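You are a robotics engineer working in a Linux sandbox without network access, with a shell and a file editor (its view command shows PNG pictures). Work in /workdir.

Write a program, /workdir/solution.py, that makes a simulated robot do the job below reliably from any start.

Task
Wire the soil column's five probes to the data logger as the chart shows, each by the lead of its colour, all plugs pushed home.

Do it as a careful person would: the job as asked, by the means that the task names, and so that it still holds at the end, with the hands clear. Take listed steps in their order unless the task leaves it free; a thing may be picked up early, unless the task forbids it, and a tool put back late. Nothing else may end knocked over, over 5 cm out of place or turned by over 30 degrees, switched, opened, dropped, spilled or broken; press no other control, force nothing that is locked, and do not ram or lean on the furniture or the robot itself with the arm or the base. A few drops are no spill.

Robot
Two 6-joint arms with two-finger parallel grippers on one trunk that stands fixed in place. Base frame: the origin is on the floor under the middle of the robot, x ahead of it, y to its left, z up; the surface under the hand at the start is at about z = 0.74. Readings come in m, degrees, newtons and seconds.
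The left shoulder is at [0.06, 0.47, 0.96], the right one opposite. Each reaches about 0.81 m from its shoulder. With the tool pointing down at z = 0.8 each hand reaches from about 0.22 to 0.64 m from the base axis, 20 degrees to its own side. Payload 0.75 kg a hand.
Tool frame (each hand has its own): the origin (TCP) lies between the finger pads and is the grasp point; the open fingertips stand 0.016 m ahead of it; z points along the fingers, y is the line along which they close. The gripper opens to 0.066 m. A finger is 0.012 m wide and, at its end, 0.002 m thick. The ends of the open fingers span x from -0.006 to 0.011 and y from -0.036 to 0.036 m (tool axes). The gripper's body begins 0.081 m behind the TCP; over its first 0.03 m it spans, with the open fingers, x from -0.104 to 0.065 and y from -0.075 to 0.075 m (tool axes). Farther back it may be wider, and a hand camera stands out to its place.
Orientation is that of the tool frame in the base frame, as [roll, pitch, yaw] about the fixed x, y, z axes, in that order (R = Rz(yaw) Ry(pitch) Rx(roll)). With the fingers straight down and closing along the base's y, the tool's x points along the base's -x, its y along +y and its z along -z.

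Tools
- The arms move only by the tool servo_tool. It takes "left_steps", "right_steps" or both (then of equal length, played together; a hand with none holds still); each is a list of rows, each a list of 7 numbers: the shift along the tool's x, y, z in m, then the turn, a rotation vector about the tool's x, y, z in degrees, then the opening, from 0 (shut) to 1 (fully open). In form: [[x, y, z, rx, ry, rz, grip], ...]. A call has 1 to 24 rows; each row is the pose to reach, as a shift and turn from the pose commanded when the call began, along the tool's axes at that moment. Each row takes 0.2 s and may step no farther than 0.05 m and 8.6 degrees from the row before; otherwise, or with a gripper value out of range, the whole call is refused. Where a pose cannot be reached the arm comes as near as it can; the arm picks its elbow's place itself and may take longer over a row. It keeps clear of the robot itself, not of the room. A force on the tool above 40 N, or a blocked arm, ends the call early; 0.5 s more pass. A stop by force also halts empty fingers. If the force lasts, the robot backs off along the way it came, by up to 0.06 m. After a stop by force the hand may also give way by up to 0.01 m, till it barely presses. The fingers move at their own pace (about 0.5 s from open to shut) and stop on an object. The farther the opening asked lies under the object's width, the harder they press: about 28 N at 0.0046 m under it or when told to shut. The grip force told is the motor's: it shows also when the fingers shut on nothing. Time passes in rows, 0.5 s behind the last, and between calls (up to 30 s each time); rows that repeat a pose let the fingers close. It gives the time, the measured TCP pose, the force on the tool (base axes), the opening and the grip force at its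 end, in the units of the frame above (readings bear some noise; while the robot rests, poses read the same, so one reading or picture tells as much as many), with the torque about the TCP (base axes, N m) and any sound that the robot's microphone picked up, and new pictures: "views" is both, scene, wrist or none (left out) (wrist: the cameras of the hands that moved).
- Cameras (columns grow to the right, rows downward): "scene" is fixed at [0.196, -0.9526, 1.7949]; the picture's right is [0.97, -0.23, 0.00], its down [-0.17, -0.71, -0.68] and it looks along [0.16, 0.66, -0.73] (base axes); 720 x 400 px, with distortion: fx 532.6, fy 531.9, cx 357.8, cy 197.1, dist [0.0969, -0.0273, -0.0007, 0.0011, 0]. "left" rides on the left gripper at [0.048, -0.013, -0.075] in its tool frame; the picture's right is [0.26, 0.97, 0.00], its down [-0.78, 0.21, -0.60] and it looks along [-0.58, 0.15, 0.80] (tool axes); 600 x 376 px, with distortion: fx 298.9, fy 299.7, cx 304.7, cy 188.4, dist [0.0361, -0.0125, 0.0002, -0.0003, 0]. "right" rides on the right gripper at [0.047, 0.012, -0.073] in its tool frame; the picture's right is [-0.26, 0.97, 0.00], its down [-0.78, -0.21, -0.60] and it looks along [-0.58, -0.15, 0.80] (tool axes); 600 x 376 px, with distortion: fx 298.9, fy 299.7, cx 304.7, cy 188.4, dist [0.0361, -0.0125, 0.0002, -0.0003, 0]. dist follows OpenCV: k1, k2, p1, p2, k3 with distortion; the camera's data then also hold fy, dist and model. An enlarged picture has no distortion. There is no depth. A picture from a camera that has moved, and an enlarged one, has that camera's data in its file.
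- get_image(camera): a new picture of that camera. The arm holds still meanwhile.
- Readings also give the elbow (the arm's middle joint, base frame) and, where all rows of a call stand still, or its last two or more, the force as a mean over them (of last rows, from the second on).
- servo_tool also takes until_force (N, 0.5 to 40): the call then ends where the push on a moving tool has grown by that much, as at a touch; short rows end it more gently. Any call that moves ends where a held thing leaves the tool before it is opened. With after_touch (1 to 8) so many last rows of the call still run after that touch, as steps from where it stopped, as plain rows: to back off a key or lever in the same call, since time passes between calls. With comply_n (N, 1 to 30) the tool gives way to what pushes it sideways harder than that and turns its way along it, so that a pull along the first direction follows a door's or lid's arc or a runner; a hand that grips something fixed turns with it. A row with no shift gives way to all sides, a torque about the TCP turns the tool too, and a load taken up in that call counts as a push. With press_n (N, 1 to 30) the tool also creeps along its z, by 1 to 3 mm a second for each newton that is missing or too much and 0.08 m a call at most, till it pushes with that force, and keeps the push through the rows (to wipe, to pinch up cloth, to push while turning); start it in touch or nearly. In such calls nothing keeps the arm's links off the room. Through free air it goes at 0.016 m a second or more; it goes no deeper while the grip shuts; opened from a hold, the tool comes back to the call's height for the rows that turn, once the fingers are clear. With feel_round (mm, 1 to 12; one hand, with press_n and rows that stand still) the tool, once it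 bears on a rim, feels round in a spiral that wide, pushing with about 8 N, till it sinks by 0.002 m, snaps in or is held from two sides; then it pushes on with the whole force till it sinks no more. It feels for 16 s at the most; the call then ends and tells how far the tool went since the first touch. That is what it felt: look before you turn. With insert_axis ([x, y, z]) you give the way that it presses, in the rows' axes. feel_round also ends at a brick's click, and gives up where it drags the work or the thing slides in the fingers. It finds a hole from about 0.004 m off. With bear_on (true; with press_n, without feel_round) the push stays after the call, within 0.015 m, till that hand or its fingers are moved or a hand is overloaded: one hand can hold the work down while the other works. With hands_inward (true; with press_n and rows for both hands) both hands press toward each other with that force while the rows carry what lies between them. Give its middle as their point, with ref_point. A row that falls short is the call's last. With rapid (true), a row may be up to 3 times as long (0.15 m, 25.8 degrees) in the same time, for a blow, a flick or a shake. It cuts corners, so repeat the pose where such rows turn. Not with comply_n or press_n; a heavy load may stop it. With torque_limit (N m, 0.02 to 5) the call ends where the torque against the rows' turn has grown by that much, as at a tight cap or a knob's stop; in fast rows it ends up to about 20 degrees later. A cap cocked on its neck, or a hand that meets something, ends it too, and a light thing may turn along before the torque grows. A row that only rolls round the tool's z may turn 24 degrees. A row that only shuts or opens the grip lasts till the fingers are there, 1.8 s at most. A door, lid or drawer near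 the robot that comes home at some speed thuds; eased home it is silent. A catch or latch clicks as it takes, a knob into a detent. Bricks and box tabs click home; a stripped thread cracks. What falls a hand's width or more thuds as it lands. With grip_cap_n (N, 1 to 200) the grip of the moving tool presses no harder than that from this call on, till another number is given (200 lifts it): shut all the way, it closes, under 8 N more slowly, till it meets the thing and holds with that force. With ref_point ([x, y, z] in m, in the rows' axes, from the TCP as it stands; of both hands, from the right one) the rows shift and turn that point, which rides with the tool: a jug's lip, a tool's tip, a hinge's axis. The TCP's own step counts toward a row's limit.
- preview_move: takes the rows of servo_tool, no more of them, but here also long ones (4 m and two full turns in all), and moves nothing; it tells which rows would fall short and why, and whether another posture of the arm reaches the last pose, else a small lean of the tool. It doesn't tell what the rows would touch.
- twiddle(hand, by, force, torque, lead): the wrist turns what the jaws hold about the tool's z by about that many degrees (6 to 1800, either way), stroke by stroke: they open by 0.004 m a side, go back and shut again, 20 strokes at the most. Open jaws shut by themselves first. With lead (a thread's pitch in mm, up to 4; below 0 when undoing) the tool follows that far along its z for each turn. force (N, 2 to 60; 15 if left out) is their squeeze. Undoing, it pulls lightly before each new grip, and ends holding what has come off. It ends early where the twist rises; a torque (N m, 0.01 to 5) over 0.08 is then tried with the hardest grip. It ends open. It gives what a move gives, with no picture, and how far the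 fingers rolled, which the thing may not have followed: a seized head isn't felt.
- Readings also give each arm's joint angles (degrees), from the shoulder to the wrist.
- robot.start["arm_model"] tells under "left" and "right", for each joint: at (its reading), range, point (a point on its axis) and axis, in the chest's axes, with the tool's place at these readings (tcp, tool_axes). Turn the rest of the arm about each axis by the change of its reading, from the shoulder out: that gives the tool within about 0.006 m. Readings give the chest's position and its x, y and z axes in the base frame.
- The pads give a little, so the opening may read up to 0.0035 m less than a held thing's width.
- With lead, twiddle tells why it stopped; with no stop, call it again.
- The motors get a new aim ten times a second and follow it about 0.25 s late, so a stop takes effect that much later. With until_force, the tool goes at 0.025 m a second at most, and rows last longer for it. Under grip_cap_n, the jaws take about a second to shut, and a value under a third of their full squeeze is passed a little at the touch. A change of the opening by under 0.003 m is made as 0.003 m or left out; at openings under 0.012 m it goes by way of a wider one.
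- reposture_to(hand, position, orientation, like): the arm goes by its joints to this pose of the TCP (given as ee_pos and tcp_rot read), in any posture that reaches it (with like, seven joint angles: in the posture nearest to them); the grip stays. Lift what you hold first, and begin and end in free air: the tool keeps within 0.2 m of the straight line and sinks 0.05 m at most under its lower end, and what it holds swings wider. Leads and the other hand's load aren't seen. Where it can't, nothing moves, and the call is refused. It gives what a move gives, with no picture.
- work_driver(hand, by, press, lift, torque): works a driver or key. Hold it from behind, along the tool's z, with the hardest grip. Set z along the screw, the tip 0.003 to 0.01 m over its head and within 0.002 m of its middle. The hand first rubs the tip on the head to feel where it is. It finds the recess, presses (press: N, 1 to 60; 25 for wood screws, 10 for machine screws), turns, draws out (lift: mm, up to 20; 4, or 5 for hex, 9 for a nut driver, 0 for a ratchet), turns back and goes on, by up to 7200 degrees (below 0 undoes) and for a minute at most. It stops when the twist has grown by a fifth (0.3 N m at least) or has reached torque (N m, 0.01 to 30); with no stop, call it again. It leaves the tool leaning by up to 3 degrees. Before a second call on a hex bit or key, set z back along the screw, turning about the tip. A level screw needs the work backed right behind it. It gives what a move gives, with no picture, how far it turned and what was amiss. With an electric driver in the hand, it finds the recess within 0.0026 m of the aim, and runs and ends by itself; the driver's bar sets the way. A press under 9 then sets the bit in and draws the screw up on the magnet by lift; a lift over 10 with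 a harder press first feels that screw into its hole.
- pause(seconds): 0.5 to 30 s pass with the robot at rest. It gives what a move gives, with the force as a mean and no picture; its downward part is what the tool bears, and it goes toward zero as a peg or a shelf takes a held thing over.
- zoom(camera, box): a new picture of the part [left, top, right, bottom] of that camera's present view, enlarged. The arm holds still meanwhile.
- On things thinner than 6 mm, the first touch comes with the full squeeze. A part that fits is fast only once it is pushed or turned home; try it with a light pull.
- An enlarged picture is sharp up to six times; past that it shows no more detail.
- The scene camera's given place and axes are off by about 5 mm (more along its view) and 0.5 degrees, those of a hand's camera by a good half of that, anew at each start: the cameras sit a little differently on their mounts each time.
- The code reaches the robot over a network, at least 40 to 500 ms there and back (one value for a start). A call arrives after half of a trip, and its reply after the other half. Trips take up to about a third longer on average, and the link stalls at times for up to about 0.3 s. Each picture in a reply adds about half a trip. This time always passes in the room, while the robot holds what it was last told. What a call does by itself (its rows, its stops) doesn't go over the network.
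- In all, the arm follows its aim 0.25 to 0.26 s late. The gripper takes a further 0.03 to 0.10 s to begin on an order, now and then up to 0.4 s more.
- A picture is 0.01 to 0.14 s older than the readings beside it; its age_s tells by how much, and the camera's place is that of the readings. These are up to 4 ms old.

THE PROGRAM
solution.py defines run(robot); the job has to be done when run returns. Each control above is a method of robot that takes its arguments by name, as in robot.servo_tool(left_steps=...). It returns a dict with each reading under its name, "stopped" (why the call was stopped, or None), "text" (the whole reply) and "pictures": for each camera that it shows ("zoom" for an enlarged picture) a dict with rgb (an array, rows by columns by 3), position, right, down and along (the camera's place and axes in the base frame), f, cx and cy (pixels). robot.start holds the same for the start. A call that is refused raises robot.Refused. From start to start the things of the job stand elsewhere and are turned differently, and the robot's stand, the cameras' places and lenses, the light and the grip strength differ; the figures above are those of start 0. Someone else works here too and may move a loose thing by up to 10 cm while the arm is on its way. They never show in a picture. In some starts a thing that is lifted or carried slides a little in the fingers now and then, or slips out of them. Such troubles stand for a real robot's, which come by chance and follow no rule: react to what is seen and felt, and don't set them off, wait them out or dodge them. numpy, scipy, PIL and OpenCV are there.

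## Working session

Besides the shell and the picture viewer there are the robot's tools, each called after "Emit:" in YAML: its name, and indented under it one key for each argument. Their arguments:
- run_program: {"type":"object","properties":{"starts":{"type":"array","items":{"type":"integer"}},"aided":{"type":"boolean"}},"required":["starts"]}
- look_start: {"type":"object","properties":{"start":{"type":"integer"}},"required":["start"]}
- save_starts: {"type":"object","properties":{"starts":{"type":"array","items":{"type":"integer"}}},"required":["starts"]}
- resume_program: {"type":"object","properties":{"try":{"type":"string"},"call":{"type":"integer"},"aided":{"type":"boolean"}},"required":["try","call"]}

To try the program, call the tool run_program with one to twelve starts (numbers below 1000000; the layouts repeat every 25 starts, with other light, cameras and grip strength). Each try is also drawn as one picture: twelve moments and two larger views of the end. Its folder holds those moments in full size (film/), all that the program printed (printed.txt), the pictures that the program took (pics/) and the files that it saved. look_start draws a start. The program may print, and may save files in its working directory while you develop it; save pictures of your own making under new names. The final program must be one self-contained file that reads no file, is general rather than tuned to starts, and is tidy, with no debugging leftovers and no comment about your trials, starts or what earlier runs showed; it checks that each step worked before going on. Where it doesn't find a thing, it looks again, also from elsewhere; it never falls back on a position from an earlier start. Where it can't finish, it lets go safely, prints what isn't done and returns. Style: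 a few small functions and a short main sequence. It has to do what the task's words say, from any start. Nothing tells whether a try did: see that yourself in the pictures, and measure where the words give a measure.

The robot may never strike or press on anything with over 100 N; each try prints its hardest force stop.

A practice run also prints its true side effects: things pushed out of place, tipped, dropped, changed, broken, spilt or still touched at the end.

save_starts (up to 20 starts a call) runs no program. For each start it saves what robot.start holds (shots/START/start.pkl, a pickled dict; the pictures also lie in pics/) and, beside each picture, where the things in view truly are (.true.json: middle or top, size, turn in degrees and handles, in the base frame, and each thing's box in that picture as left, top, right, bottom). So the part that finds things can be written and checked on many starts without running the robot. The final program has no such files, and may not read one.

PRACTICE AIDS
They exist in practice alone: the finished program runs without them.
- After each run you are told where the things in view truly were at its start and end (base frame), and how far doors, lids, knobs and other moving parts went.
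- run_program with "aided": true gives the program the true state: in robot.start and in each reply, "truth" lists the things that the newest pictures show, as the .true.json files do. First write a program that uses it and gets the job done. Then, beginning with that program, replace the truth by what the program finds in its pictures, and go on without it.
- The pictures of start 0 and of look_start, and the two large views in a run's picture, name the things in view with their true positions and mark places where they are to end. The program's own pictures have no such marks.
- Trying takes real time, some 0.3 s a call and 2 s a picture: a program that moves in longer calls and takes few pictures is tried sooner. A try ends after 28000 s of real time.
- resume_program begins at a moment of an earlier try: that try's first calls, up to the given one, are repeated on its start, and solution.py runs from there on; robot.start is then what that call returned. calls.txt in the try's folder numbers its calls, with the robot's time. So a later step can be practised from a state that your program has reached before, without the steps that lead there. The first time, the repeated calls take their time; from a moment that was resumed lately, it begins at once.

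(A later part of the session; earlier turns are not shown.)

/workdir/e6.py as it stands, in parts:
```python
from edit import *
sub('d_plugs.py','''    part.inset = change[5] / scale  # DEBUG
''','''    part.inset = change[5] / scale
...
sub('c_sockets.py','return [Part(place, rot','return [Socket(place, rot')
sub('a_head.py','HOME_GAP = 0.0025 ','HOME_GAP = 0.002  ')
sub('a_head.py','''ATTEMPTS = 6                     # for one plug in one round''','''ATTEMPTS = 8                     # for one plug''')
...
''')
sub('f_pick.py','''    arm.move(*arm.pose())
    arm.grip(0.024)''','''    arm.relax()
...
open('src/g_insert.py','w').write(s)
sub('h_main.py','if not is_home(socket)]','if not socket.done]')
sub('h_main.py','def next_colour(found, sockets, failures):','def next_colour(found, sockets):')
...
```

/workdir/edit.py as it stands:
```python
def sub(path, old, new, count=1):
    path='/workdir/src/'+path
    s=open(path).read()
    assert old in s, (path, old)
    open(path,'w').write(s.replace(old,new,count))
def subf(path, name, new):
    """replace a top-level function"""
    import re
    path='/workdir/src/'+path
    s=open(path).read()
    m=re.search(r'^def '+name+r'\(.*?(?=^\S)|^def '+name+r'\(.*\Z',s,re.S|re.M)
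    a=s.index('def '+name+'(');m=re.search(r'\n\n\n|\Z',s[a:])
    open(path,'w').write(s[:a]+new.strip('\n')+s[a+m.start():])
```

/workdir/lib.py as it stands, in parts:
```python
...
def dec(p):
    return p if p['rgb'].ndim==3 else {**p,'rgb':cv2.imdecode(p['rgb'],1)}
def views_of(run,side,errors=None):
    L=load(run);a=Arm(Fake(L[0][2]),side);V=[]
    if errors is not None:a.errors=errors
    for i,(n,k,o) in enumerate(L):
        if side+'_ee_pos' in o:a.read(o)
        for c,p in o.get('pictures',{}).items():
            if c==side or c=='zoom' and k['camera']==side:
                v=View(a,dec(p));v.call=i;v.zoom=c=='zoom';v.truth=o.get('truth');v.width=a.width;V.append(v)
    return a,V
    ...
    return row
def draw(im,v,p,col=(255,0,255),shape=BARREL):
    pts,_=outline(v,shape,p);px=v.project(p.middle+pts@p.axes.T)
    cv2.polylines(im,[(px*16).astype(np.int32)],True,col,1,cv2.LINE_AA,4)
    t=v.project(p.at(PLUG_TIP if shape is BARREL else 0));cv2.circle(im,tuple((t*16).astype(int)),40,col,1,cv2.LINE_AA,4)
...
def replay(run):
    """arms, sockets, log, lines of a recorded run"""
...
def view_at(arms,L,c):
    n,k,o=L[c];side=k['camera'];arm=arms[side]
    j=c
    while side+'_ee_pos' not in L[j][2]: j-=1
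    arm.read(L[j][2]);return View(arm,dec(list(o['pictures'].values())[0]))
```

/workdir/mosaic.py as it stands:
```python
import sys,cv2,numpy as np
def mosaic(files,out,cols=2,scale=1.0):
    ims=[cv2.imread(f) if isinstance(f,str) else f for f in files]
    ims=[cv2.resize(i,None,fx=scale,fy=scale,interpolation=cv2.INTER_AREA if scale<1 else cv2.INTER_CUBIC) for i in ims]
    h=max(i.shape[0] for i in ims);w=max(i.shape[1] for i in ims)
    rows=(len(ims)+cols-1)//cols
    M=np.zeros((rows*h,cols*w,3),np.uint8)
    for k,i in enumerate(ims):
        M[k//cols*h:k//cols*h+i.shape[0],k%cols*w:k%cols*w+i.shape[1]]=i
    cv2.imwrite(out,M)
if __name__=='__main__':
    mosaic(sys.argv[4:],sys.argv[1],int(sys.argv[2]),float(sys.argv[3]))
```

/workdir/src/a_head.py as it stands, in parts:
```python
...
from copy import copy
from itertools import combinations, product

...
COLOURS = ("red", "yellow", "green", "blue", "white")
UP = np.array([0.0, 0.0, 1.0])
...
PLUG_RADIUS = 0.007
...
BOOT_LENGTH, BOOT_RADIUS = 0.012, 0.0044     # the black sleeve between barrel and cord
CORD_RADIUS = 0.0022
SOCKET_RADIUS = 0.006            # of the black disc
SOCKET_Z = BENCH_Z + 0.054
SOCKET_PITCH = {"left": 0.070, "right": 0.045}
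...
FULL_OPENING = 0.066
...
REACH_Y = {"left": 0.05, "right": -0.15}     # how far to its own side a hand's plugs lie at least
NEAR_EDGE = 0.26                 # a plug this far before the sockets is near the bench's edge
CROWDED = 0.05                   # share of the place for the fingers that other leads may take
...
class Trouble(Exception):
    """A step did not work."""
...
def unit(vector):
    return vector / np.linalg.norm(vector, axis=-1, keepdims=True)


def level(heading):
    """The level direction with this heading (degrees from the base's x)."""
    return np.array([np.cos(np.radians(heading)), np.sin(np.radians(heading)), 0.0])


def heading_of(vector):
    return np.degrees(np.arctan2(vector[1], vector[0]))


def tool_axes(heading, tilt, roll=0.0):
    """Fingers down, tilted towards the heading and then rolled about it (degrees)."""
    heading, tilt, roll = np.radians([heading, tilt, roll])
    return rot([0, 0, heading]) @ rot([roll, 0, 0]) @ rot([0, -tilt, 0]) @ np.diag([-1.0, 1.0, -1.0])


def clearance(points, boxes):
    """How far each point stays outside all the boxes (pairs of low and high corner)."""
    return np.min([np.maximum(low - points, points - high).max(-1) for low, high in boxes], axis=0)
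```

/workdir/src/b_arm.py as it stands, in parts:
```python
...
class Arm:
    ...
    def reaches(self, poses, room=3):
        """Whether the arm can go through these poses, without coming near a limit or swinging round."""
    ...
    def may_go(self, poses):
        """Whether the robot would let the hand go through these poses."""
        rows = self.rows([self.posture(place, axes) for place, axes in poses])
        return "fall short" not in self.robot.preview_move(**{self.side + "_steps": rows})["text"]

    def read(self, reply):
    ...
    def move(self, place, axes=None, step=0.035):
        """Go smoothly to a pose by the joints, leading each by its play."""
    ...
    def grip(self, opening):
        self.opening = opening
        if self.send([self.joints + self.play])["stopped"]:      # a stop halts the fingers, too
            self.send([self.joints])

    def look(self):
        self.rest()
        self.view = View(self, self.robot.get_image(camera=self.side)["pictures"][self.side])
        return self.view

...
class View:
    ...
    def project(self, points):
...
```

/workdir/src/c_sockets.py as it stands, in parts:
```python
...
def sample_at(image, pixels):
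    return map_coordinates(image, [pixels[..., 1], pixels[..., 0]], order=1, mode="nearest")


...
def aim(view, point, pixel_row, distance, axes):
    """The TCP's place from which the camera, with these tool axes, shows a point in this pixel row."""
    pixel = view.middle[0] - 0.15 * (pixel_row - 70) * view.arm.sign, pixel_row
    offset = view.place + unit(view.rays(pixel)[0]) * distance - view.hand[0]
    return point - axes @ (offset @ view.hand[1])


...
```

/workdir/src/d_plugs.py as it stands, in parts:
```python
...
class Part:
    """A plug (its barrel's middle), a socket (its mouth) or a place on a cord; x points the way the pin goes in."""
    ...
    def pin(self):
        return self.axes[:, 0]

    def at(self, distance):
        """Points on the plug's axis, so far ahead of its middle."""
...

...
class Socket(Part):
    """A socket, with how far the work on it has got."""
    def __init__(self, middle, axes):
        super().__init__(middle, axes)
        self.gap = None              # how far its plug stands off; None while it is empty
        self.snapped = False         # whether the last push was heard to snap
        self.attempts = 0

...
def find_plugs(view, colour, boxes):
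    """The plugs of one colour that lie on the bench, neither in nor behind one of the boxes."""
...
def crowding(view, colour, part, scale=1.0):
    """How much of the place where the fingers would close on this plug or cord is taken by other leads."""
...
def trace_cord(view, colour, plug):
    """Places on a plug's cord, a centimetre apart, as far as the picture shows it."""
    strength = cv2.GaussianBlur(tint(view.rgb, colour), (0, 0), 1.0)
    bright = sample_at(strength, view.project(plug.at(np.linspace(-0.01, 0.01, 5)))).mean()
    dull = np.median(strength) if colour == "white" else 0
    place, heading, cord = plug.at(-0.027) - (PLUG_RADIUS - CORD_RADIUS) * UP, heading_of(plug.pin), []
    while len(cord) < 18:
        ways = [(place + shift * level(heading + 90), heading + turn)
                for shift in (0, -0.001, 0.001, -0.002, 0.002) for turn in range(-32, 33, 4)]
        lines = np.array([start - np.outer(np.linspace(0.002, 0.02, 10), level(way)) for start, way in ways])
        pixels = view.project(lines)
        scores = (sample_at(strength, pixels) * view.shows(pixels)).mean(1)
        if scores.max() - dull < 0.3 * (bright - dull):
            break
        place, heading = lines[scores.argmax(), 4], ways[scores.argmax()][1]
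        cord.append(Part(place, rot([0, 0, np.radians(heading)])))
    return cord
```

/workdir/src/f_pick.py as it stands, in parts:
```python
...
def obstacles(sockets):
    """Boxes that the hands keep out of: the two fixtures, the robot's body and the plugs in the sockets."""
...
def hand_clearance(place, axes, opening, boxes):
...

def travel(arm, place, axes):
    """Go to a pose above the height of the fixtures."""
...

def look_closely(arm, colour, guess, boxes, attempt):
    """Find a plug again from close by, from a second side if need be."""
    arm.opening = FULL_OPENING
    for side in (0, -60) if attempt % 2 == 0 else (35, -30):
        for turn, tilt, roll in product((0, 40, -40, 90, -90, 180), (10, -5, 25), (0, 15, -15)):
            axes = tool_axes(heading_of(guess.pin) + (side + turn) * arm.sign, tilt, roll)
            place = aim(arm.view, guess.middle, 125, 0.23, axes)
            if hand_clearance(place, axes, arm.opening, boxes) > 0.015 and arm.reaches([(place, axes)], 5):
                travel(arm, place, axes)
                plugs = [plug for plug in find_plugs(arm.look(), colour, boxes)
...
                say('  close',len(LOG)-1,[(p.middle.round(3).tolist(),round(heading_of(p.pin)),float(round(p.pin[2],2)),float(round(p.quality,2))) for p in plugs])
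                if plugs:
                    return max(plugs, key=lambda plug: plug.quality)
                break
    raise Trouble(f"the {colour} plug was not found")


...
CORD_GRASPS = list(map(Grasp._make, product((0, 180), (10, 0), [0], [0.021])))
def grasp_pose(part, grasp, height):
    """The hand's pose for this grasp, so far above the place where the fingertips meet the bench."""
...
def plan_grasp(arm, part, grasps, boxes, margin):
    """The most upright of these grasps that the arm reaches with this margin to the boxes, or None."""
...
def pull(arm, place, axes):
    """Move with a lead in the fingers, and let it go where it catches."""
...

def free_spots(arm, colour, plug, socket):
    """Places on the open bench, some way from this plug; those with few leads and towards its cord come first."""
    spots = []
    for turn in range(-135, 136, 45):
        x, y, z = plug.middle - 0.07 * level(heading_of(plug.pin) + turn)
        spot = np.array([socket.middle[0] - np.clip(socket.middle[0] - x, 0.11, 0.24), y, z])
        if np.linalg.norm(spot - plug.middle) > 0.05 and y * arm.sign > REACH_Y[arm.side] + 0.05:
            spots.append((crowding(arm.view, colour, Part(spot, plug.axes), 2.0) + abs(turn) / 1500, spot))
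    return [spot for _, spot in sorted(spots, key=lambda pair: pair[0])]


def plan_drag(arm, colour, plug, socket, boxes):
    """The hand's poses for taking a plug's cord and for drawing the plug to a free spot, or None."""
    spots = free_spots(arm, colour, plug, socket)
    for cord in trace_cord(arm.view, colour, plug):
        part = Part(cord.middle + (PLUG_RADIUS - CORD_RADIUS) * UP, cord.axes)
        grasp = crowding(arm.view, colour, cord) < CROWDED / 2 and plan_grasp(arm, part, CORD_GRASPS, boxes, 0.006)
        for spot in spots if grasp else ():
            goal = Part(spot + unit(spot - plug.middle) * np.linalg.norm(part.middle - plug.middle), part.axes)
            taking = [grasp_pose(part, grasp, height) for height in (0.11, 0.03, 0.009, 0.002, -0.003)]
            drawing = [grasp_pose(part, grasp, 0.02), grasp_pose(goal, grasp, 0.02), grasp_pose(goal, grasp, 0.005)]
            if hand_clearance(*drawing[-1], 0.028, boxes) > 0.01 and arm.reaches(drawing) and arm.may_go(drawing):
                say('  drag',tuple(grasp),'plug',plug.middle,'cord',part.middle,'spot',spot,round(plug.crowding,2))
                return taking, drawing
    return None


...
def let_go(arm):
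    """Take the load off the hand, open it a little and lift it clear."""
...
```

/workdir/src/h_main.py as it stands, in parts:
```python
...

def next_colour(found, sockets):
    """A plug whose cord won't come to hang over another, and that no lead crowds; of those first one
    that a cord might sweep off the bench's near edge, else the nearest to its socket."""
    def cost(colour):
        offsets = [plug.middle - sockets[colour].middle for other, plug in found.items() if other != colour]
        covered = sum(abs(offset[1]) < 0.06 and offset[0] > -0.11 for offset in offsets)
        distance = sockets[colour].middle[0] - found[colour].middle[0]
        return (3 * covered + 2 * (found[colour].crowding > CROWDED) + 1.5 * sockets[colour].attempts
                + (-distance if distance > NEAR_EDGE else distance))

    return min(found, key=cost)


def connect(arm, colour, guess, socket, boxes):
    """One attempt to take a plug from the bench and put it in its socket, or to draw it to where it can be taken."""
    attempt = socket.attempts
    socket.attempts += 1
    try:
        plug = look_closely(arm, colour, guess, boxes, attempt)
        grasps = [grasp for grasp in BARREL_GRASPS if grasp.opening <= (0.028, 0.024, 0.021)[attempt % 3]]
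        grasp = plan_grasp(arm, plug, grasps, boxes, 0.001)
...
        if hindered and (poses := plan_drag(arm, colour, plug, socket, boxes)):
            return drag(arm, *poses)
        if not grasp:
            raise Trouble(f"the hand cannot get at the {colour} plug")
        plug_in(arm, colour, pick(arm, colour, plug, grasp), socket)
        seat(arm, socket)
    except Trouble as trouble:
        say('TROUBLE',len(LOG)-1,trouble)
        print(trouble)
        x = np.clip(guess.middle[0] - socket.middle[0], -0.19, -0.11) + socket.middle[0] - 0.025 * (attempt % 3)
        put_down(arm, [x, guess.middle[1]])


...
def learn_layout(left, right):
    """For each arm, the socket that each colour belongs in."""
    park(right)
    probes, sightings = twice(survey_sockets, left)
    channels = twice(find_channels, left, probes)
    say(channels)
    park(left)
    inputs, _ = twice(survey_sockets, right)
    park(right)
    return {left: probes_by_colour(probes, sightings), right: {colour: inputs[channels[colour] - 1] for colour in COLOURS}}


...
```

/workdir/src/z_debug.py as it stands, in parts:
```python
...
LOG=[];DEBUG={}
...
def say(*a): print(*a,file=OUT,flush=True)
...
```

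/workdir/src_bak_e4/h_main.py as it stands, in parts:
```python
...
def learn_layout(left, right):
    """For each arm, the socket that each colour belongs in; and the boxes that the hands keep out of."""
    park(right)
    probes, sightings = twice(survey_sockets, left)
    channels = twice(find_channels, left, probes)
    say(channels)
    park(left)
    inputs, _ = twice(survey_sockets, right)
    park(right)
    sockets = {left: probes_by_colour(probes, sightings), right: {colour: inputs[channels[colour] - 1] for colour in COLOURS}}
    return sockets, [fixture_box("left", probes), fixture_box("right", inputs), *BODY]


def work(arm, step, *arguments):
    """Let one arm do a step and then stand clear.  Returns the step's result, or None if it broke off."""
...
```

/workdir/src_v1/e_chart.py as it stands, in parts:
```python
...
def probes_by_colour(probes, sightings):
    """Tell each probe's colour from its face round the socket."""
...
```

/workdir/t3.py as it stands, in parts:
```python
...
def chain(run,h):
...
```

Emit:
run_program:
  starts: [14,16,17,18]
  aided: true

```text
start 14: the program ran to its end; ended at 1439 s after 1292 calls; force stops 1, the hardest at 46 N; side effects: none; picture: runs/025_start14/film.png
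truly, at the start (base frame, m): red lead middle [0.346, -0.043, 0.743]; red plug middle [0.385, 0.32, 0.747], turned 1.0 degrees; red plug middle [0.308, -0.406, 0.747], turned -5.0 degrees; yellow lead middle [0.494, -0.04, 0.743]; yellow plug middle [0.506, 0.325, 0.747], turned 0.0 degrees; yellow plug middle [0.482, -0.405, 0.747], turned 154.0 degrees; green lead middle [0.342, 0.146, 0.743]; green plug middle [0.392, 0.506, 0.747], turned 170.0 degrees; green plug middle [0.287, -0.214, 0.747], turned 179.0 degrees; blue lead middle [0.436, 0.031, 0.743]; blue plug middle [0.407, 0.395, 0.747], turned 130.0 degrees; blue plug middle [0.464, -0.333, 0.747], turned -176.0 degrees; white lead middle [0.321, 0.075, 0.744]; white plug middle [0.329, 0.436, 0.747], turned -3.0 degrees; white plug middle [0.299, -0.282, 0.747], turned 164.0 degrees
truly, at the end (base frame, m): red lead middle [0.397, 0.107, 0.757]; red plug middle [0.527, 0.37, 0.795], turned -84.0 degrees; red plug middle [0.527, -0.145, 0.795], turned -93.0 degrees; yellow lead middle [0.407, 0.06, 0.759]; yellow plug middle [0.527, 0.3, 0.795], turned -90.0 degrees; yellow plug middle [0.527, -0.1, 0.795], turned -90.0 degrees; green lead middle [0.4, 0.008, 0.758]; green plug middle [0.527, 0.23, 0.795], turned 89.0 degrees; green plug middle [0.527, -0.235, 0.795], turned -91.0 degrees; blue lead middle [0.403, -0.027, 0.759]; blue plug middle [0.527, 0.16, 0.795], turned -89.0 degrees; blue plug middle [0.527, -0.28, 0.795], turned -91.0 degrees; white lead middle [0.366, 0.001, 0.759]; white plug middle [0.527, 0.09, 0.795], turned -87.0 degrees; white plug middle [0.527, -0.19, 0.795], turned -91.0 degrees
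the yellow plug sits badly in the fingers
the fingers did not close on the yellow plug alone
the yellow plug sits badly in the fingers
the red plug sits badly in the fingers
All ten plugs are home.

start 16: the program ran to its end; ended at 1979 s after 1327 calls; force stops 0; side effects: none; picture: runs/025_start16/film.png
truly, at the start (base frame, m): red lead middle [0.482, -0.112, 0.743]; red plug middle [0.494, 0.253, 0.747], turned 30.0 degrees; red plug middle [0.47, -0.477, 0.747], turned 0.0 degrees; yellow lead middle [0.518, 0.046, 0.743]; yellow plug middle [0.528, 0.411, 0.747], turned 1.0 degrees; yellow plug middle [0.509, -0.319, 0.747], turned 21.0 degrees; green lead middle [0.31, 0.029, 0.743]; green plug middle [0.331, 0.393, 0.747], turned 177.0 degrees; green plug middle [0.291, -0.335, 0.747], turned 171.0 degrees; blue lead middle [0.452, 0.049, 0.744]; blue plug middle [0.415, 0.41, 0.747], turned 9.0 degrees; blue plug middle [0.56, -0.288, 0.747], turned -139.0 degrees; white lead middle [0.381, -0.056, 0.743]; white plug middle [0.389, 0.309, 0.747], turned 4.0 degrees; white plug middle [0.372, -0.421, 0.747], turned 178.0 degrees
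truly, at the end (base frame, m): red lead middle [0.448, 0.047, 0.759]; red plug middle [0.577, 0.32, 0.795], turned -88.0 degrees; red plug middle [0.577, -0.195, 0.795], turned -92.0 degrees; yellow lead middle [0.508, 0.045, 0.757]; yellow plug middle [0.577, 0.25, 0.795], turned 76.0 degrees; yellow plug middle [0.577, -0.15, 0.795], turned -90.0 degrees; green lead middle [0.427, -0.044, 0.762]; green plug middle [0.577, 0.18, 0.795], turned -90.0 degrees; green plug middle [0.577, -0.285, 0.794], turned -92.0 degrees; blue lead middle [0.437, -0.025, 0.753]; blue plug middle [0.577, 0.11, 0.795], turned -90.0 degrees; blue plug middle [0.579, -0.262, 0.747], turned -159.0 degrees; white lead middle [0.399, -0.096, 0.759]; white plug middle [0.577, 0.04, 0.795], turned -90.0 degrees; white plug middle [0.577, -0.24, 0.795], turned -93.0 degrees
the hand cannot get at the blue plug
the hand cannot get at the blue plug
the hand cannot get at the blue plug
the blue plug was not found
the hand cannot get at the blue plug
the blue plug was not found
the hand cannot get at the blue plug
the hand cannot get at the blue plug
Not plugged in: blue at the logger

start 17: the program ran to its end; ended at 1723 s after 1217 calls; force stops 0; side effects: none; picture: runs/025_start17/film.png
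truly, at the start (base frame, m): red lead middle [0.479, -0.035, 0.743]; red plug middle [0.407, 0.319, 0.747], turned 19.0 degrees; red plug middle [0.54, -0.394, 0.747], turned 13.0 degrees; yellow lead middle [0.538, -0.056, 0.743]; yellow plug middle [0.48, 0.304, 0.747], turned 11.0 degrees; yellow plug middle [0.596, -0.416, 0.747], turned 102.0 degrees; green lead middle [0.355, 0.09, 0.744]; green plug middle [0.418, 0.448, 0.747], turned -10.0 degrees; green plug middle [0.3, -0.269, 0.747], turned 174.0 degrees; blue lead middle [0.351, -0.053, 0.743]; blue plug middle [0.345, 0.308, 0.747], turned 0.0 degrees; blue plug middle [0.349, -0.416, 0.747], turned 180.0 degrees; white lead middle [0.407, 0.13, 0.743]; white plug middle [0.471, 0.487, 0.747], turned -5.0 degrees; white plug middle [0.288, -0.207, 0.747], turned 145.0 degrees
truly, at the end (base frame, m): red lead middle [0.466, 0.104, 0.758]; red plug middle [0.577, 0.37, 0.795], turned -69.0 degrees; red plug middle [0.577, -0.145, 0.795], turned -90.0 degrees; yellow lead middle [0.469, 0.041, 0.757]; yellow plug middle [0.577, 0.3, 0.795], turned 89.0 degrees; yellow plug middle [0.577, -0.1, 0.795], turned -90.0 degrees; green lead middle [0.432, 0.013, 0.758]; green plug middle [0.577, 0.23, 0.795], turned -87.0 degrees; green plug middle [0.577, -0.235, 0.795], turned -92.0 degrees; blue lead middle [0.43, -0.037, 0.76]; blue plug middle [0.577, 0.16, 0.795], turned -89.0 degrees; blue plug middle [0.577, -0.28, 0.795], turned -90.0 degrees; white lead middle [0.463, 0.035, 0.757]; white plug middle [0.577, 0.09, 0.795], turned -90.0 degrees; white plug middle [0.577, -0.19, 0.795], turned 92.0 degrees
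the yellow plug sits badly in the fingers
All ten plugs are home.

start 18: the program ran to its end; ended at 1250 s after 1083 calls; force stops 1, the hardest at 40 N; side effects: none; picture: runs/025_start18/film.png
truly, at the start (base frame, m): red lead middle [0.517, -0.066, 0.743]; red plug middle [0.485, 0.298, 0.747], turned 14.0 degrees; red plug middle [0.55, -0.429, 0.747], turned 6.0 degrees; yellow lead middle [0.553, 0.077, 0.743]; yellow plug middle [0.54, 0.442, 0.747], turned 4.0 degrees; yellow plug middle [0.565, -0.288, 0.747], turned 164.0 degrees; green lead middle [0.384, -0.005, 0.744]; green plug middle [0.325, 0.345, 0.747], turned 180.0 degrees; green plug middle [0.415, -0.361, 0.747], turned 2.0 degrees; blue lead middle [0.434, 0.064, 0.743]; blue plug middle [0.413, 0.428, 0.747], turned 23.0 degrees; blue plug middle [0.455, -0.3, 0.747], turned -177.0 degrees; white lead middle [0.356, 0.086, 0.743]; white plug middle [0.368, 0.439, 0.747], turned 1.0 degrees; white plug middle [0.368, -0.26, 0.747], turned -152.0 degrees
truly, at the end (base frame, m): red lead middle [0.474, 0.092, 0.759]; red plug middle [0.576, 0.37, 0.795], turned -88.0 degrees; red plug middle [0.577, -0.145, 0.795], turned -94.0 degrees; yellow lead middle [0.496, 0.089, 0.757]; yellow plug middle [0.577, -0.1, 0.795], turned 89.0 degrees; green lead middle [0.429, -0.004, 0.759]; green plug middle [0.577, 0.23, 0.795], turned 87.0 degrees; green plug middle [0.577, -0.235, 0.795], turned 93.0 degrees; blue lead middle [0.44, -0.022, 0.761]; blue plug middle [0.577, 0.16, 0.795], turned -89.0 degrees; blue plug middle [0.577, -0.28, 0.795], turned -91.0 degrees; white lead middle [0.419, -0.011, 0.758]; white plug middle [0.577, 0.09, 0.795], turned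 -90.0 degrees; white plug middle [0.577, -0.19, 0.794], turned 92.0 degrees
All ten plugs are home.
```

```bash
cd /workdir; grep -E "^==|TROUBLE|BROKE|close|drag|cordgrip|plan" runs/025_start16/out.txt | sed -n '/== right/,$p' | cut -c1-190; for s in 14 16 17 18; do echo start$s; awk '/regrip/{r=$0; on=1; last=""} on&&/   push/{last=$0} on&&/   seat/{print r, "|", last, "|", $0; on=0}' runs/025_start$s/out.txt | sed -E 's/  +/ /g' | cut -c1-140; done; cat t30.py
```

```text
== right yellow 613 [ 0.5073 -0.3156  0.7455] -91 1.0 {'red': 0.0, 'yellow': 0.0, 'green': 0.0, 'blue': 0.0, 'white': 0.0}
  close 618 [([0.507, -0.315, 0.746], -90, -0.01, 0.89)]
  plan (0, 15, 0, 0.028) 0.0
== right blue 705 [ 0.5777 -0.2545  0.7457] -68 1.0 {'red': 0.0, 'green': 0.0, 'blue': 0.0, 'white': 0.0}
  close 712 [([0.576, -0.253, 0.747], -68, -0.0, 0.89)]
TROUBLE 712 the hand cannot get at the blue plug
== right red 725 [ 0.4727 -0.3389  0.7453] -89 1.0 {'red': 0.0, 'green': 0.0, 'blue': 0.0, 'white': 0.0}
  close 732 [([0.472, -0.338, 0.746], -89, -0.01, 0.88)]
  plan (0, 15, 0, 0.028) 0.0
== right blue 808 [ 0.5778 -0.2543  0.7456] -69 1.0 {'green': 0.0, 'blue': 0.0, 'white': 0.0}
  close 815 []
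  close 819 [([0.576, -0.253, 0.747], -68, -0.0, 0.88)]
TROUBLE 819 the hand cannot get at the blue plug
== right green 833 [ 0.2865 -0.3367  0.7454] -65 1.0 {'green': 0.0, 'blue': 0.0, 'white': 0.0}
  close 836 [([0.286, -0.336, 0.747], -65, -0.0, 0.88)]
  plan (0, 15, 0, 0.028) 0.0
== right blue 924 [ 0.5776 -0.2544  0.7457] -69 1.0 {'blue': 0.0, 'white': 0.0}
  close 927 [([0.577, -0.253, 0.747], -68, -0.0, 0.88)]
TROUBLE 927 the hand cannot get at the blue plug
== right white 944 [ 0.3739 -0.4255  0.7464] -94 1.0 {'blue': 0.0, 'white': 0.0}
  close 951 [([0.373, -0.425, 0.747], -94, -0.01, 0.86)]
  plan (0, 15, 0, 0.028) 0.0
== right blue 1019 [ 0.5776 -0.2546  0.7456] -68 0.95 {'blue': 0.0}
  close 1024 []
  close 1029 []
TROUBLE 1029 the blue plug was not found
== right blue 1037 [ 0.5774 -0.2546  0.7458] -69 0.92 {'blue': 0.0}
  close 1042 []
  close 1049 [([0.579, -0.259, 0.747], -68, -0.0, 0.65)]
TROUBLE 1049 the hand cannot get at the blue plug
== right blue 1058 [ 0.5777 -0.2547  0.7457] -69 0.97 {'blue': 0.0}
  close 1065 []
  close 1069 []
TROUBLE 1069 the blue plug was not found
== right blue 1080 [ 0.5774 -0.2548  0.7458] -69 0.94 {'blue': 0.0}
  close 1087 []
  close 1090 [([0.579, -0.259, 0.747], -68, -0.0, 0.68)]
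TROUBLE 1090 the hand cannot get at the blue plug
== right blue 1098 [ 0.5779 -0.2546  0.7457] -69 1.0 {'blue': 0.0}
  close 1105 []
  close 1110 [([0.577, -0.253, 0.747], -68, 0.0, 0.56)]
TROUBLE 1110 the hand cannot get at the blue plug
start14
 regrip 0.0127 3.5 | push 283 21.0 [15.6 0. 0.4] [-13. -1.5 -1.8] None SNAP | seat 297 [-0.5 -0.7 -0.7 -0.7 -0.5] 1.0
 regrip 0.0125 4.3 | push 487 21.0 [15.2 1. -0.2] [-19. 3.9 -1.2] None SNAP | seat 496 [0.3 0. 0. 0. 0.3] 1.0
 regrip 0.0125 3.5 | push 678 15.0 [14.6 0.2 -0.6] [-16.4 1. 2.4] None SNAP | seat 689 [ 0. -0.5 -0.2 -0.2 0.3] 1.0
 regrip 0.0125 4.0 | push 927 21.0 [15.7 0.4 0.3] [-15.9 -0.1 -3. ] None SNAP | seat 937 [-0.5 -0.7 -0.7 -0.7 -0.2] 1.0
 regrip 0.0125 4.0 | push 1123 15.0 [15.8 -0.2 0.1] [-20.3 -6.7 -0.7] None SNAP | seat 1133 [ 0.3 -0.2 -0.5 -0.5 -0.2] 1.0
 regrip 0.0125 5.5 | push 1219 15.0 [16.5 -0. -0.7] [-23.6 -9.3 0.5] None SNAP | seat 1229 [-0.2 -0.5 -0.7 -0.7 -0.5] 1.0
start16
 regrip 0.0126 5.8 | push 341 17.0 [14.5 0.1 -0. ] [-19.4 2.8 -1.1] None SNAP | seat 351 [1.3 0.8 0.8 0.8 1. ] 1.0
 regrip 0.0127 6.3 | push 516 19.0 [13. -0.1 -0. ] [-21. 3.9 -1. ] None SNAP | seat 529 [3.8 4.5 0.5 0. 0.3] 1.0
 regrip 0.0127 4.0 | push 682 19.0 [15.4 -0.5 -0.1] [-22.8 -4.2 -2.5] None SNAP | seat 692 [-0.5 -0.5 -0.5 -0.5 0. ] 1.0
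 regrip 0.0127 4.5 | push 901 15.0 [14.4 0.3 -0.2] [-17.4 -1.4 1. ] None SNAP | seat 912 [ 0.5 0. -0.2 -0.2 0. ] 0.99
start17
 regrip 0.0126 4.3 | push 409 15.0 [14.5 0.6 -0.4] [-13.3 1.9 0.7] None SNAP | seat 419 [0.3 0. 0. 0.3 0.8] 0.99
 regrip 0.0126 5.0 | push 570 15.0 [15.3 0.1 0.2] [-18.7 3.4 -0.6] None SNAP | seat 580 [-0.5 -0.7 -0.7 -0.7 -0.2] 1.0
 regrip 0.0126 3.8 | push 791 19.0 [16.1 -0.9 -0.2] [-21.1 -4.2 -0.7] None SNAP | seat 801 [-0.7 -1. -1.2 -1. -1. ] 1.0
 regrip 0.0126 6.3 | push 965 17.0 [14.6 -0.4 0.2] [-20.4 -5.2 -1.4] None SNAP | seat 979 [ 0.5 0. 0. -0.2 0. ] 1.0
 regrip 0.0126 4.3 | push 1139 17.0 [15.2 -0.6 -0.5] [-16.8 -2.7 -1.8] None SNAP | seat 1150 [-0.5 -1. -1. -1. -0.5] 1.0
start18
 regrip 0.0125 1.5 | push 270 9.0 [14. 0.2 -0.1] [-9.4 2. 1.1] None SNAP | seat 279 [1. 0.8 0.8 1. 1.5] 1.0
 regrip 0.0125 7.0 | push 381 19.0 [13.1 -0.4 0.6] [-16.1 -0.3 0.6] None SNAP | seat 393 [0.8 0.5 0.3 0.3 0.8] 1.0
 regrip 0.0125 6.0 | push 472 17.0 [14.3 0.6 -0.1] [-19.4 3.5 -0.9] None SNAP | seat 484 [ 0. -0.5 -0.7 -0.7 -0.5] 1.0
 regrip 0.0125 5.3 | push 604 15.0 [15.1 0.2 -0.5] [-14.9 3. -0.5] None SNAP | seat 616 [ 0. -0.2 -0.2 0. ] 1.0
 regrip 0.0125 5.5 | push 778 17.0 [15.8 -0.6 -0.2] [-16.5 -2. -1.3] None SNAP | seat 790 [ 0.3 0. -0.2 -0.2 0. ] 1.0
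 regrip 0.0125 3.8 | push 941 15.0 [16.1 -0.5 -0.1] [-25.7 -6.2 1. ] None SNAP | seat 950 [ 0.3 -0.2 -0.7 -0.7 -0.7] 0.99
from lib import *
import sys
ims=[]
for a in sys.argv[3:]:
    s,calls=a.split(':')
    L=load(f'runs/{s}')
    for c in map(int,calls.split(',')):
        im=np.ascontiguousarray(list(L[c][2]['pictures'].values())[0]['rgb'][...,::-1]);cv2.putText(im,'%s/%d'%(s[9:],c),(5,25),0,0.8,(0,255,255),2);ims.append(im)
mosaic(ims,'v/a.png',int(sys.argv[1]),float(sys.argv[2]))
```

```bash
cd /workdir && cat > t47.py <<'E'
from lib import *
import lib,sys
lib.say=lambda *a:None
arms,socks,L,lines=replay('runs/025_start16')
S={arms[s]:socks[s] for s in arms}
for s in socks.values():
    for k in s: s[k]=Socket(s[k].middle,s[k].axes)
socks['right']['yellow'].gap=0
ims=[]
for c in (604,712,819,927,1049,1110):
    while L[c][0]!='get_image':c+=1
    v=view_at(arms,L,c);B=obstacles(S);im=v.rgb.copy()
    for p in find_plugs(v,'blue',B):
        draw(im,v,p,(0,255,255));C=trace_cord(v,'blue',p)
        for q in C: cv2.circle(im,tuple(v.project(q.middle).astype(int)),2,(255,0,255),-1)
        arm=v.arm;arm.may_go=lambda p:True;arm.view=v
        print(c,len(C),[(round(q.middle[0],3),round(crowding(v,'blue',q),2),bool(plan_grasp(arm,Part(q.middle+0.0048*UP,q.axes),CORD_GRASPS,B,0.006))) for q in C[::2]])
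    ims.append(im[...,::-1].copy())
mosaic(ims,'v/a.png',3,0.85)
E
python t47.py | sed 's/np.float64//g' | cut -c1-260
```

```text
606 17 [((0.536), (0.0), True), ((0.521), (0.11), True), ((0.504), (0.11), True), ((0.488), (0.0), True), ((0.471), (0.16), True), ((0.453), (0.05), True), ((0.435), (0.0), True), ((0.419), (0.0), True), ((0.401), (0.0), True)]
712 5 [((0.563), (0.0), False), ((0.555), (0.0), False), ((0.547), (0.0), False)]
819 5 [((0.564), (0.0), False), ((0.556), (0.25), False), ((0.548), (0.0), False)]
927 5 [((0.564), (0.01), False), ((0.556), (0.21), False), ((0.548), (0.0), False)]
1049 9 [((0.568), (0.0), False), ((0.561), (0.0), False), ((0.553), (0.17), False), ((0.545), (0.13), False), ((0.536), (0.0), False)]
1110 6 [((0.564), (0.0), False), ((0.557), (0.27), False), ((0.549), (0.0), False)]
```

View /workdir/v/a.png

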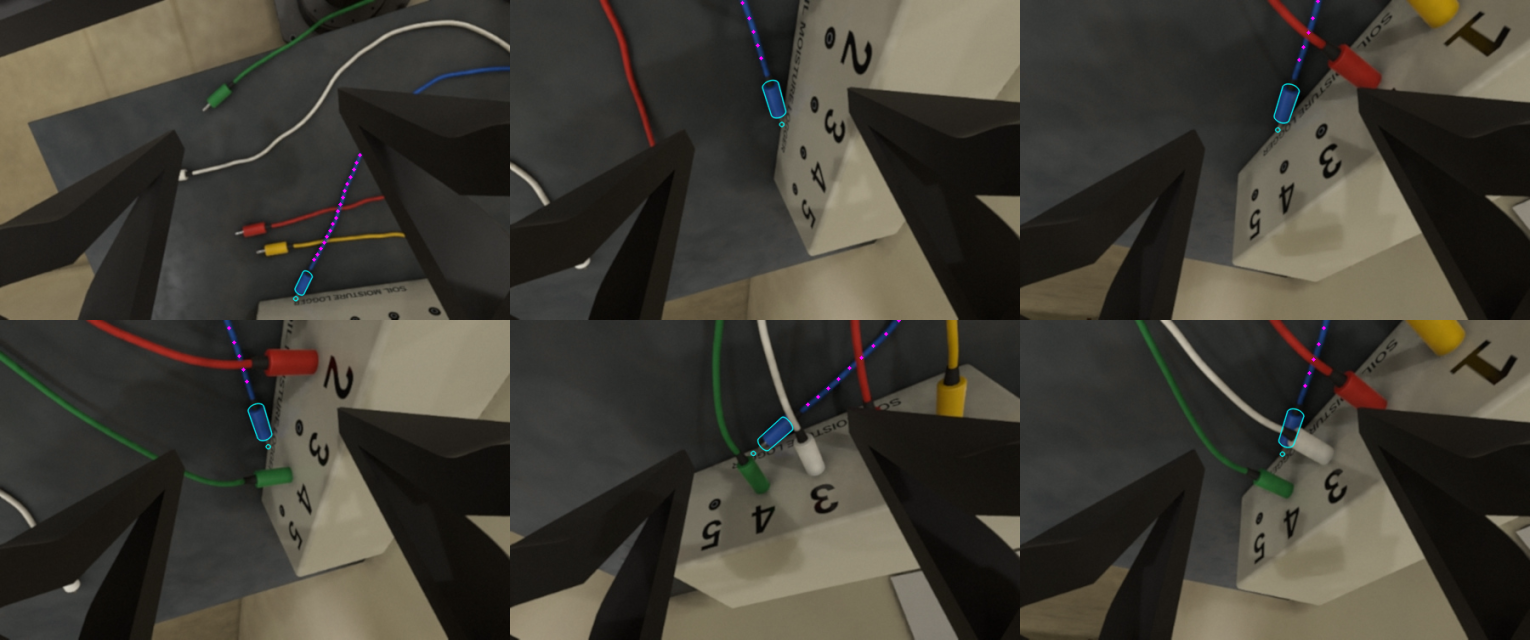

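```bash
cd /workdir && cat > e7.py <<'E'
from edit import *
sub('a_head.py','''CORD_RADIUS = 0.0022
''','''CORD_RADIUS = 0.0022
SLACK_LENGTH = 0.66              # a lead spans this much without pulling at its plugs
''')
sub('a_head.py','''NEAR_EDGE =''','''AT_FOOT = 0.05                   # a plug this near under the sockets is first drawn onto the open bench
NEAR_EDGE =''')
sub('a_head.py','import combinations, product','import chain, combinations, product')
sub('d_plugs.py','''        self.gap = None  ''','''        self.partner = None          # the socket for the lead's other end
        self.gap = None  ''')
sub('d_plugs.py','''    bright = sample_at(strength, view.project(plug.at(np.linspace(-0.01, 0.01, 5)))).mean()
    dull = np.median(strength) if colour == "white" else 0
''','''    dull = np.median(strength) if colour == "white" else 0
    bright = max(sample_at(strength, view.project(plug.at(np.linspace(-0.01, 0.01, 5)))).mean(), dull + 50)
''')
sub('d_plugs.py','while len(cord) < 18:','while len(cord) < 24:')
subf('f_pick.py','look_closely','''
def views_of(arm, plug, sides, pixel_row, distance, boxes):
    """Pictures of a plug from each of these sides in turn (degrees from the way its pin points)."""
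    arm.opening = FULL_OPENING
    for side in sides:
        for turn, tilt, roll in product((0, 40, -40, 90, -90, 180), (10, -5, 25), (0, 15, -15)):
            axes = tool_axes(heading_of(plug.pin) + (side + turn) * arm.sign, tilt, roll)
            place = aim(arm.view, plug.middle, pixel_row, distance, axes)
            if hand_clearance(place, axes, arm.opening, boxes) > 0.015 and arm.reaches([(place, axes)], 5):
                travel(arm, place, axes)
                yield arm.look()
                break


def look_closely(arm, colour, guess, boxes, attempt):
    """Find a plug again from close by, from further sides if need be."""
    for view in views_of(arm, guess, (0, -60, 35) if attempt % 2 == 0 else (35, -30, -80), 125, 0.23, boxes):
        plugs = [plug for plug in find_plugs(view, colour, boxes)
                 if plug.quality > 0.7 - 0.03 * attempt and np.linalg.norm(plug.middle - guess.middle) < 0.15]
        say('  close',len(LOG)-1,[(p.middle.round(3).tolist(),round(heading_of(p.pin)),float(round(p.pin[2],2)),float(round(p.quality,2))) for p in plugs])
        if plugs:
            return max(plugs, key=lambda plug: plug.quality)
    raise Trouble(f"the {colour} plug was not found")
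''')
subf('f_pick.py','free_spots','''
def free_spots(view, colour, plug, socket):
    """Places on the open bench, some way from this plug; those with few leads and towards its cord come first."""
    spots, side = [], view.arm.side
    for turn, distance in product(range(-135, 136, 45), (0.07, 0.13)):
        x, y, z = plug.middle - distance * level(heading_of(plug.pin) + turn)
        spot = np.array([socket.middle[0] - np.clip(socket.middle[0] - x, 0.12, 0.24), y, z])
        if np.linalg.norm(spot - plug.middle) > 0.05 and y * view.arm.sign > REACH_Y[side] + 0.05:
            spots.append((crowding(view, colour, Part(spot, plug.axes), 2.0) + abs(turn) / 1500 + distance, spot))
    return [spot for _, spot in sorted(spots, key=lambda pair: pair[0])]
''')
subf('f_pick.py','plan_drag','''
def plan_drag(view, colour, plug, socket, boxes):
    """The hand's poses for taking a plug's cord and for drawing the plug to a free spot, or None."""
    arm, spots, far_end = view.arm, free_spots(view, colour, plug, socket), socket.partner.middle
    for cord in trace_cord(view, colour, plug):
        part = Part(cord.middle + (PLUG_RADIUS - CORD_RADIUS) * UP, cord.axes)
        grasp = crowding(view, colour, cord) < CROWDED / 2 and plan_grasp(arm, part, CORD_GRASPS, boxes, 0.006)
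        length = np.linalg.norm(part.middle - plug.middle)
        for spot in spots if grasp else ():
            goal = Part(spot + unit(spot - plug.middle) * length, part.axes)
            slack = max(SLACK_LENGTH - length, np.linalg.norm(part.middle - far_end)) - np.linalg.norm(goal.middle - far_end)
            taking = [grasp_pose(part, grasp, height) for height in (0.11, 0.03, 0.009, 0.002, -0.003)]
            drawing = [grasp_pose(part, grasp, 0.02), grasp_pose(goal, grasp, 0.02), grasp_pose(goal, grasp, 0.005)]
            free = slack > 0 and hand_clearance(*drawing[-1], 0.028, boxes) > 0.01
            if free and arm.reaches(drawing) and arm.may_go(drawing):
                say('  drag',len(LOG)-1,tuple(grasp),'plug',plug.middle,'cord',part.middle,'spot',spot,round(plug.crowding,2))
                return taking, drawing
    return None
''')
subf('f_pick.py','drag','''
def drag(arm, colour, plug, socket, boxes):
    """Draw a plug over the bench by its cord.  Returns whether the hand found a place to take the cord."""
    views = chain([arm.view], views_of(arm, plug, (0, 45, -45), 280, 0.3, boxes))
    taking, drawing = next(filter(None, (plan_drag(view, colour, plug, socket, boxes) for view in views)), ([], []))
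    if taking:
        arm.opening = CORD_GRASPS[0].opening
        for pose in taking:
            arm.move(*pose)
        arm.grip(0)
        say('  cordgrip',arm.width,arm.force)
        for pose in drawing if arm.width > 0.001 else ():
            pull(arm, *pose)
        let_go(arm)
    return bool(taking)
''')
subf('h_main.py','next_colour','''
def next_colour(found, sockets):
    """First a plug at a fixture's foot.  Else one whose cord won't come to hang over another and that no lead
    crowds; of those first one that a cord might sweep off the bench's near edge, then the nearest to its socket."""
    def cost(colour):
        offsets = [plug.middle - sockets[colour].middle for other, plug in found.items() if other != colour]
        covered = sum(abs(offset[1]) < 0.06 and offset[0] > -0.11 for offset in offsets)
        distance = sockets[colour].middle[0] - found[colour].middle[0]
        hindrance = -3 if distance < AT_FOOT else 3 * covered + 2 * (found[colour].crowding > CROWDED)
        return hindrance + 1.5 * sockets[colour].attempts + (-distance if distance > NEAR_EDGE else distance)

    return min(found, key=cost)
''')
sub('h_main.py','''        hindered = not grasp or attempt % 4 == 3 or attempt < 3 and plug.crowding > CROWDED
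        if hindered and (poses := plan_drag(arm, colour, plug, socket, boxes)):
            return drag(arm, *poses)
''','''        hemmed_in = plug.crowding > CROWDED or clearance(plug.middle, boxes[:2]) < AT_FOOT
        if (not grasp or attempt % 4 == 3 or hemmed_in and attempt < 2) and drag(arm, colour, plug, socket, boxes):
            return
''')
sub('h_main.py','''    return {left: probes_by_colour(probes, sightings), right: {colour: inputs[channels[colour] - 1] for colour in COLOURS}}
''','''    sockets = {left: probes_by_colour(probes, sightings), right: {colour: inputs[channels[colour] - 1] for colour in COLOURS}}
    for colour in COLOURS:
        sockets[left][colour].partner, sockets[right][colour].partner = sockets[right][colour], sockets[left][colour]
    return sockets
''')
E
python e7.py && cat > t48.py <<'E'
from lib import *
import lib,sys
lib.say=print
arms,socks,L,lines=replay('runs/025_start16')
S={arms[s]:socks[s] for s in arms}
for s in socks.values():
    for k in s: s[k]=Socket(s[k].middle,s[k].axes)
for k in COLOURS: socks['right'][k].partner=socks['left'][k]
for seated in ((),('yellow','red','green','white')):
  for k in seated: socks['right'][k].gap=0
  for c in (606,):
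    v=view_at(arms,L,c);B=obstacles(S);arm=v.arm;arm.may_go=lambda p:True;arm.view=v
    for p in find_plugs(v,'blue',B):
        t=time.time();r=plan_drag(v,'blue',p,socks['right']['blue'],B);print(r and r[1][-1][0],time.time()-t)
        lib.travel=lambda a,p,x:print('   view',p.round(3),x[:,2].round(2));arm.look=lambda:None
        list(views_of(arm,p,(0,45,-45),280,0.3,B))
E
python t48.py; python pushstat.py 'runs/025_*' | cut -c1-200; grep -B14 -E "sits badly|alone" runs/025_start14/out.txt | grep -E "held|grip|TROUBLE|entered|plan" | cut -c1-140
```

```text
  drag -1 (0, 10, 0, 0.021) plug [ 0.5658 -0.2893  0.7465] cord [ 0.5365 -0.2666  0.7467] spot [ 0.4378 -0.3124  0.7465] 0.0
[ 0.3984 -0.317   0.7631] 0.09686875343322754
variant 0 39 / 44 force [15. 17. 21.] calls 9.0
     start14 l yellow 174 f 17.0 [22.3 -1.   5.9] prev [16.6 -0.8  3.9]   159 [ 0.7  0.9 15.8] tilt 39.1 yaw 5.1 0.64 KEPT 0.45
     start14 r yellow 1197 f 29.0 [13.1 -0.2 -0.6] prev [12.4 -0.2 -0.7]   1178 [-2.3 -0.9 14.6] tilt 11.4 yaw 0.2 0.59 KEPT 0.62
     start17 l yellow 196 f 27.0 [19.1  0.5  0.3] prev [17.1  0.7 -0.1]   173 [-3.4  0.6 13.1] tilt 12.5 yaw 0.0 0.7
     start18 l yellow 355 f 29.0 [10.6  0.4 -1.2] prev [10.6  0.4 -1.2]   335 [-3.2  0.4 16.9] tilt 5.3 yaw 0.0 0.7 KEPT 0.59
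     start18 l white 544 f 15.0 [ 1.1 -0.  -2.2] prev [ 1.1 -0.  -2.2]   533 [-1.8 -0.2 11.5] tilt 14.5 yaw 0.3 0.7 KEPT 0.58
   held 185 [-3.2  1.3 17.3] tilt 17.2 yaw 5.7 0.53 
  entered 24.8 [ 4.5 14.9]
   held 199 [-1.7  1.  10.4] tilt -12.8 yaw 1.6 0.64 
TROUBLE 199 the yellow plug sits badly in the fingers
  plan (0, 15, 15, 0.028) 0.14
  grip 0.0 [-0.0007 -0.0086  0.0234] [-0.8 -0.6  1.8]
TROUBLE 795 the fingers did not close on the yellow plug alone
  plan (0, 15, 25, 0.021) 0.0
  grip 0.0125 [-0.0009 -0.0031  0.0151] [-4.1 -2.2  4.6]
   held 836 [-0.2 -0.4 15.7] tilt 2.3 yaw 0.8 0.41 
TROUBLE 836 the yellow plug sits badly in the fingers
  plan (0, 15, 0, 0.028) 0.08
  grip 0.0125 [-0.0027 -0.005   0.0177] [ 4.5 -0.7 30.1]
   held 970 [-1.8 -0.4 19.4] tilt 9.0 yaw -0.3 0.58 
TROUBLE 970 the red plug sits badly in the fingersTraceback (most recent call last):
  File "/workdir/t48.py", line 16, in <module>
    list(views_of(arm,p,(0,45,-45),280,0.3,B))
         ~~~~~~~~^^^^^^^^^^^^^^^^^^^^^^^^^^^^
TypeError: views_of() takes from 2 to 3 positional arguments but 6 were given
```

```bash
cd /workdir && python - <<'E'
s=open('lib.py').read()
a=s.index('def views_of(run');b=s.index('def draw(')
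open('lib.py','w').write(s[:a]+s[b:])
s=open('t30.py').read().replace("list(L[c][2]['pictures'].values())[0]['rgb']","dec(list(L[c][2]['pictures'].values())[0])['rgb']")
open('t30.py','w').write(s)
E
python t48.py; grep -E "^==|TROUBLE|BROKE|close|drag|cordgrip|plan|hover" runs/025_start14/out.txt | sed -n '/== right/,$p' | cut -c1-170 | head -36
```

```text
  drag -1 (0, 10, 0, 0.021) plug [ 0.5658 -0.2893  0.7465] cord [ 0.5365 -0.2666  0.7467] spot [ 0.4378 -0.3124  0.7465] 0.0
[ 0.3984 -0.317   0.7631] 0.09813165664672852
   view [ 0.409 -0.156  0.813] [ 0.14 -0.1  -0.98]
   view [ 0.531 -0.087  0.816] [ 0.28 -0.13 -0.95]
   view [ 0.36  -0.306  0.813] [ 0.17  0.03 -0.98]
  drag -1 (0, 10, 0, 0.021) plug [ 0.5658 -0.2893  0.7465] cord [ 0.488  -0.2313  0.7467] spot [ 0.4378 -0.3124  0.7465] 0.0
[ 0.3394 -0.3277  0.7631] 0.1208198070526123
   view [ 0.409 -0.156  0.813] [ 0.14 -0.1  -0.98]
   view [ 0.531 -0.087  0.816] [ 0.28 -0.13 -0.95]
   view [ 0.36  -0.306  0.813] [ 0.17  0.03 -0.98]
== right green 698 [ 0.2825 -0.2078  0.7453] -99 1.0 {'red': 0.12, 'yellow': 0.15, 'green': 0.0, 'blue': 0.1, 'white': 0.12}
  close 700 [([0.283, -0.208, 0.746], -99, -0.01, 0.86)]
  plan (0, 15, 0, 0.028) 0.0
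  hover 709 [ 0.2826 -0.2085  0.746 ] -0.01 -99.0 0.89
== right yellow 769 [ 0.4784 -0.3376  0.7454] -84 1.0 {'red': 0.1, 'yellow': 0.15, 'blue': 0.11, 'white': 0.11}
  close 776 [([0.476, -0.338, 0.746], -83, -0.0, 0.88)]
  plan (0, 15, 15, 0.028) 0.14
  hover 786 [ 0.4771 -0.3377  0.7473] 0.0 -82.7 0.8
TROUBLE 795 the fingers did not close on the yellow plug alone
== right yellow 807 [ 0.5299 -0.3217  0.7454] -64 0.92 {'red': 0.1, 'yellow': 0.0, 'blue': 0.0, 'white': 0.11}
  close 810 [([0.528, -0.322, 0.747], -65, -0.0, 0.89)]
  plan (0, 15, 25, 0.021) 0.0
  hover 820 [ 0.5288 -0.3216  0.7477] 0.0 -64.3 0.91
TROUBLE 836 the yellow plug sits badly in the fingers
== right blue 849 [ 0.465  -0.3217  0.7454] -92 1.0 {'red': 0.11, 'yellow': 0.0, 'blue': 0.0, 'white': 0.12}
  close 856 [([0.464, -0.322, 0.747], -92, -0.0, 0.86)]
  plan (0, 15, 10, 0.028) 0.0
  hover 866 [ 0.4643 -0.3218  0.7472] -0.0 -91.9 0.88
== right red 945 [ 0.3164 -0.2632  0.7458] -95 1.0 {'red': 0.11, 'yellow': 0.0, 'white': 0.12}
  close 952 [([0.316, -0.263, 0.747], -95, -0.0, 0.86)]
  plan (0, 15, 0, 0.028) 0.08
  hover 959 [ 0.3163 -0.2635  0.7469] -0.01 -95.2 0.89
TROUBLE 970 the red plug sits badly in the fingers
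== right white 986 [ 0.3345 -0.2954  0.7458] -85 0.97 {'red': 0.01, 'yellow': 0.0, 'white': 0.0}
  close 992 [([0.334, -0.295, 0.747], -85, -0.0, 0.8)]
  plan (0, 15, 0, 0.028) 0.01
  hover 999 [ 0.3344 -0.2951  0.747 ] -0.01 -85.4 0.86
== right red 1054 [ 0.3491 -0.2641  0.7461] -79 1.0 {'red': 0.0, 'yellow': 0.0}
  close 1059 [([0.348, -0.265, 0.746], -80, -0.0, 0.89)]
  plan (0, 15, 0, 0.024) 0.0
  hover 1065 [ 0.3494 -0.2648  0.7469] -0.0 -79.6 0.88
== right yellow 1140 [ 0.3984 -0.3257  0.7452] -80 1.0 {'yellow': 0.0}
  close 1147 [([0.398, -0.326, 0.746], -80, -0.01, 0.89)]
  plan (0, 15, 0, 0.021) 0.0
  hover 1154 [ 0.3982 -0.3256  0.747 ] -0.01 -79.9 0.8
```

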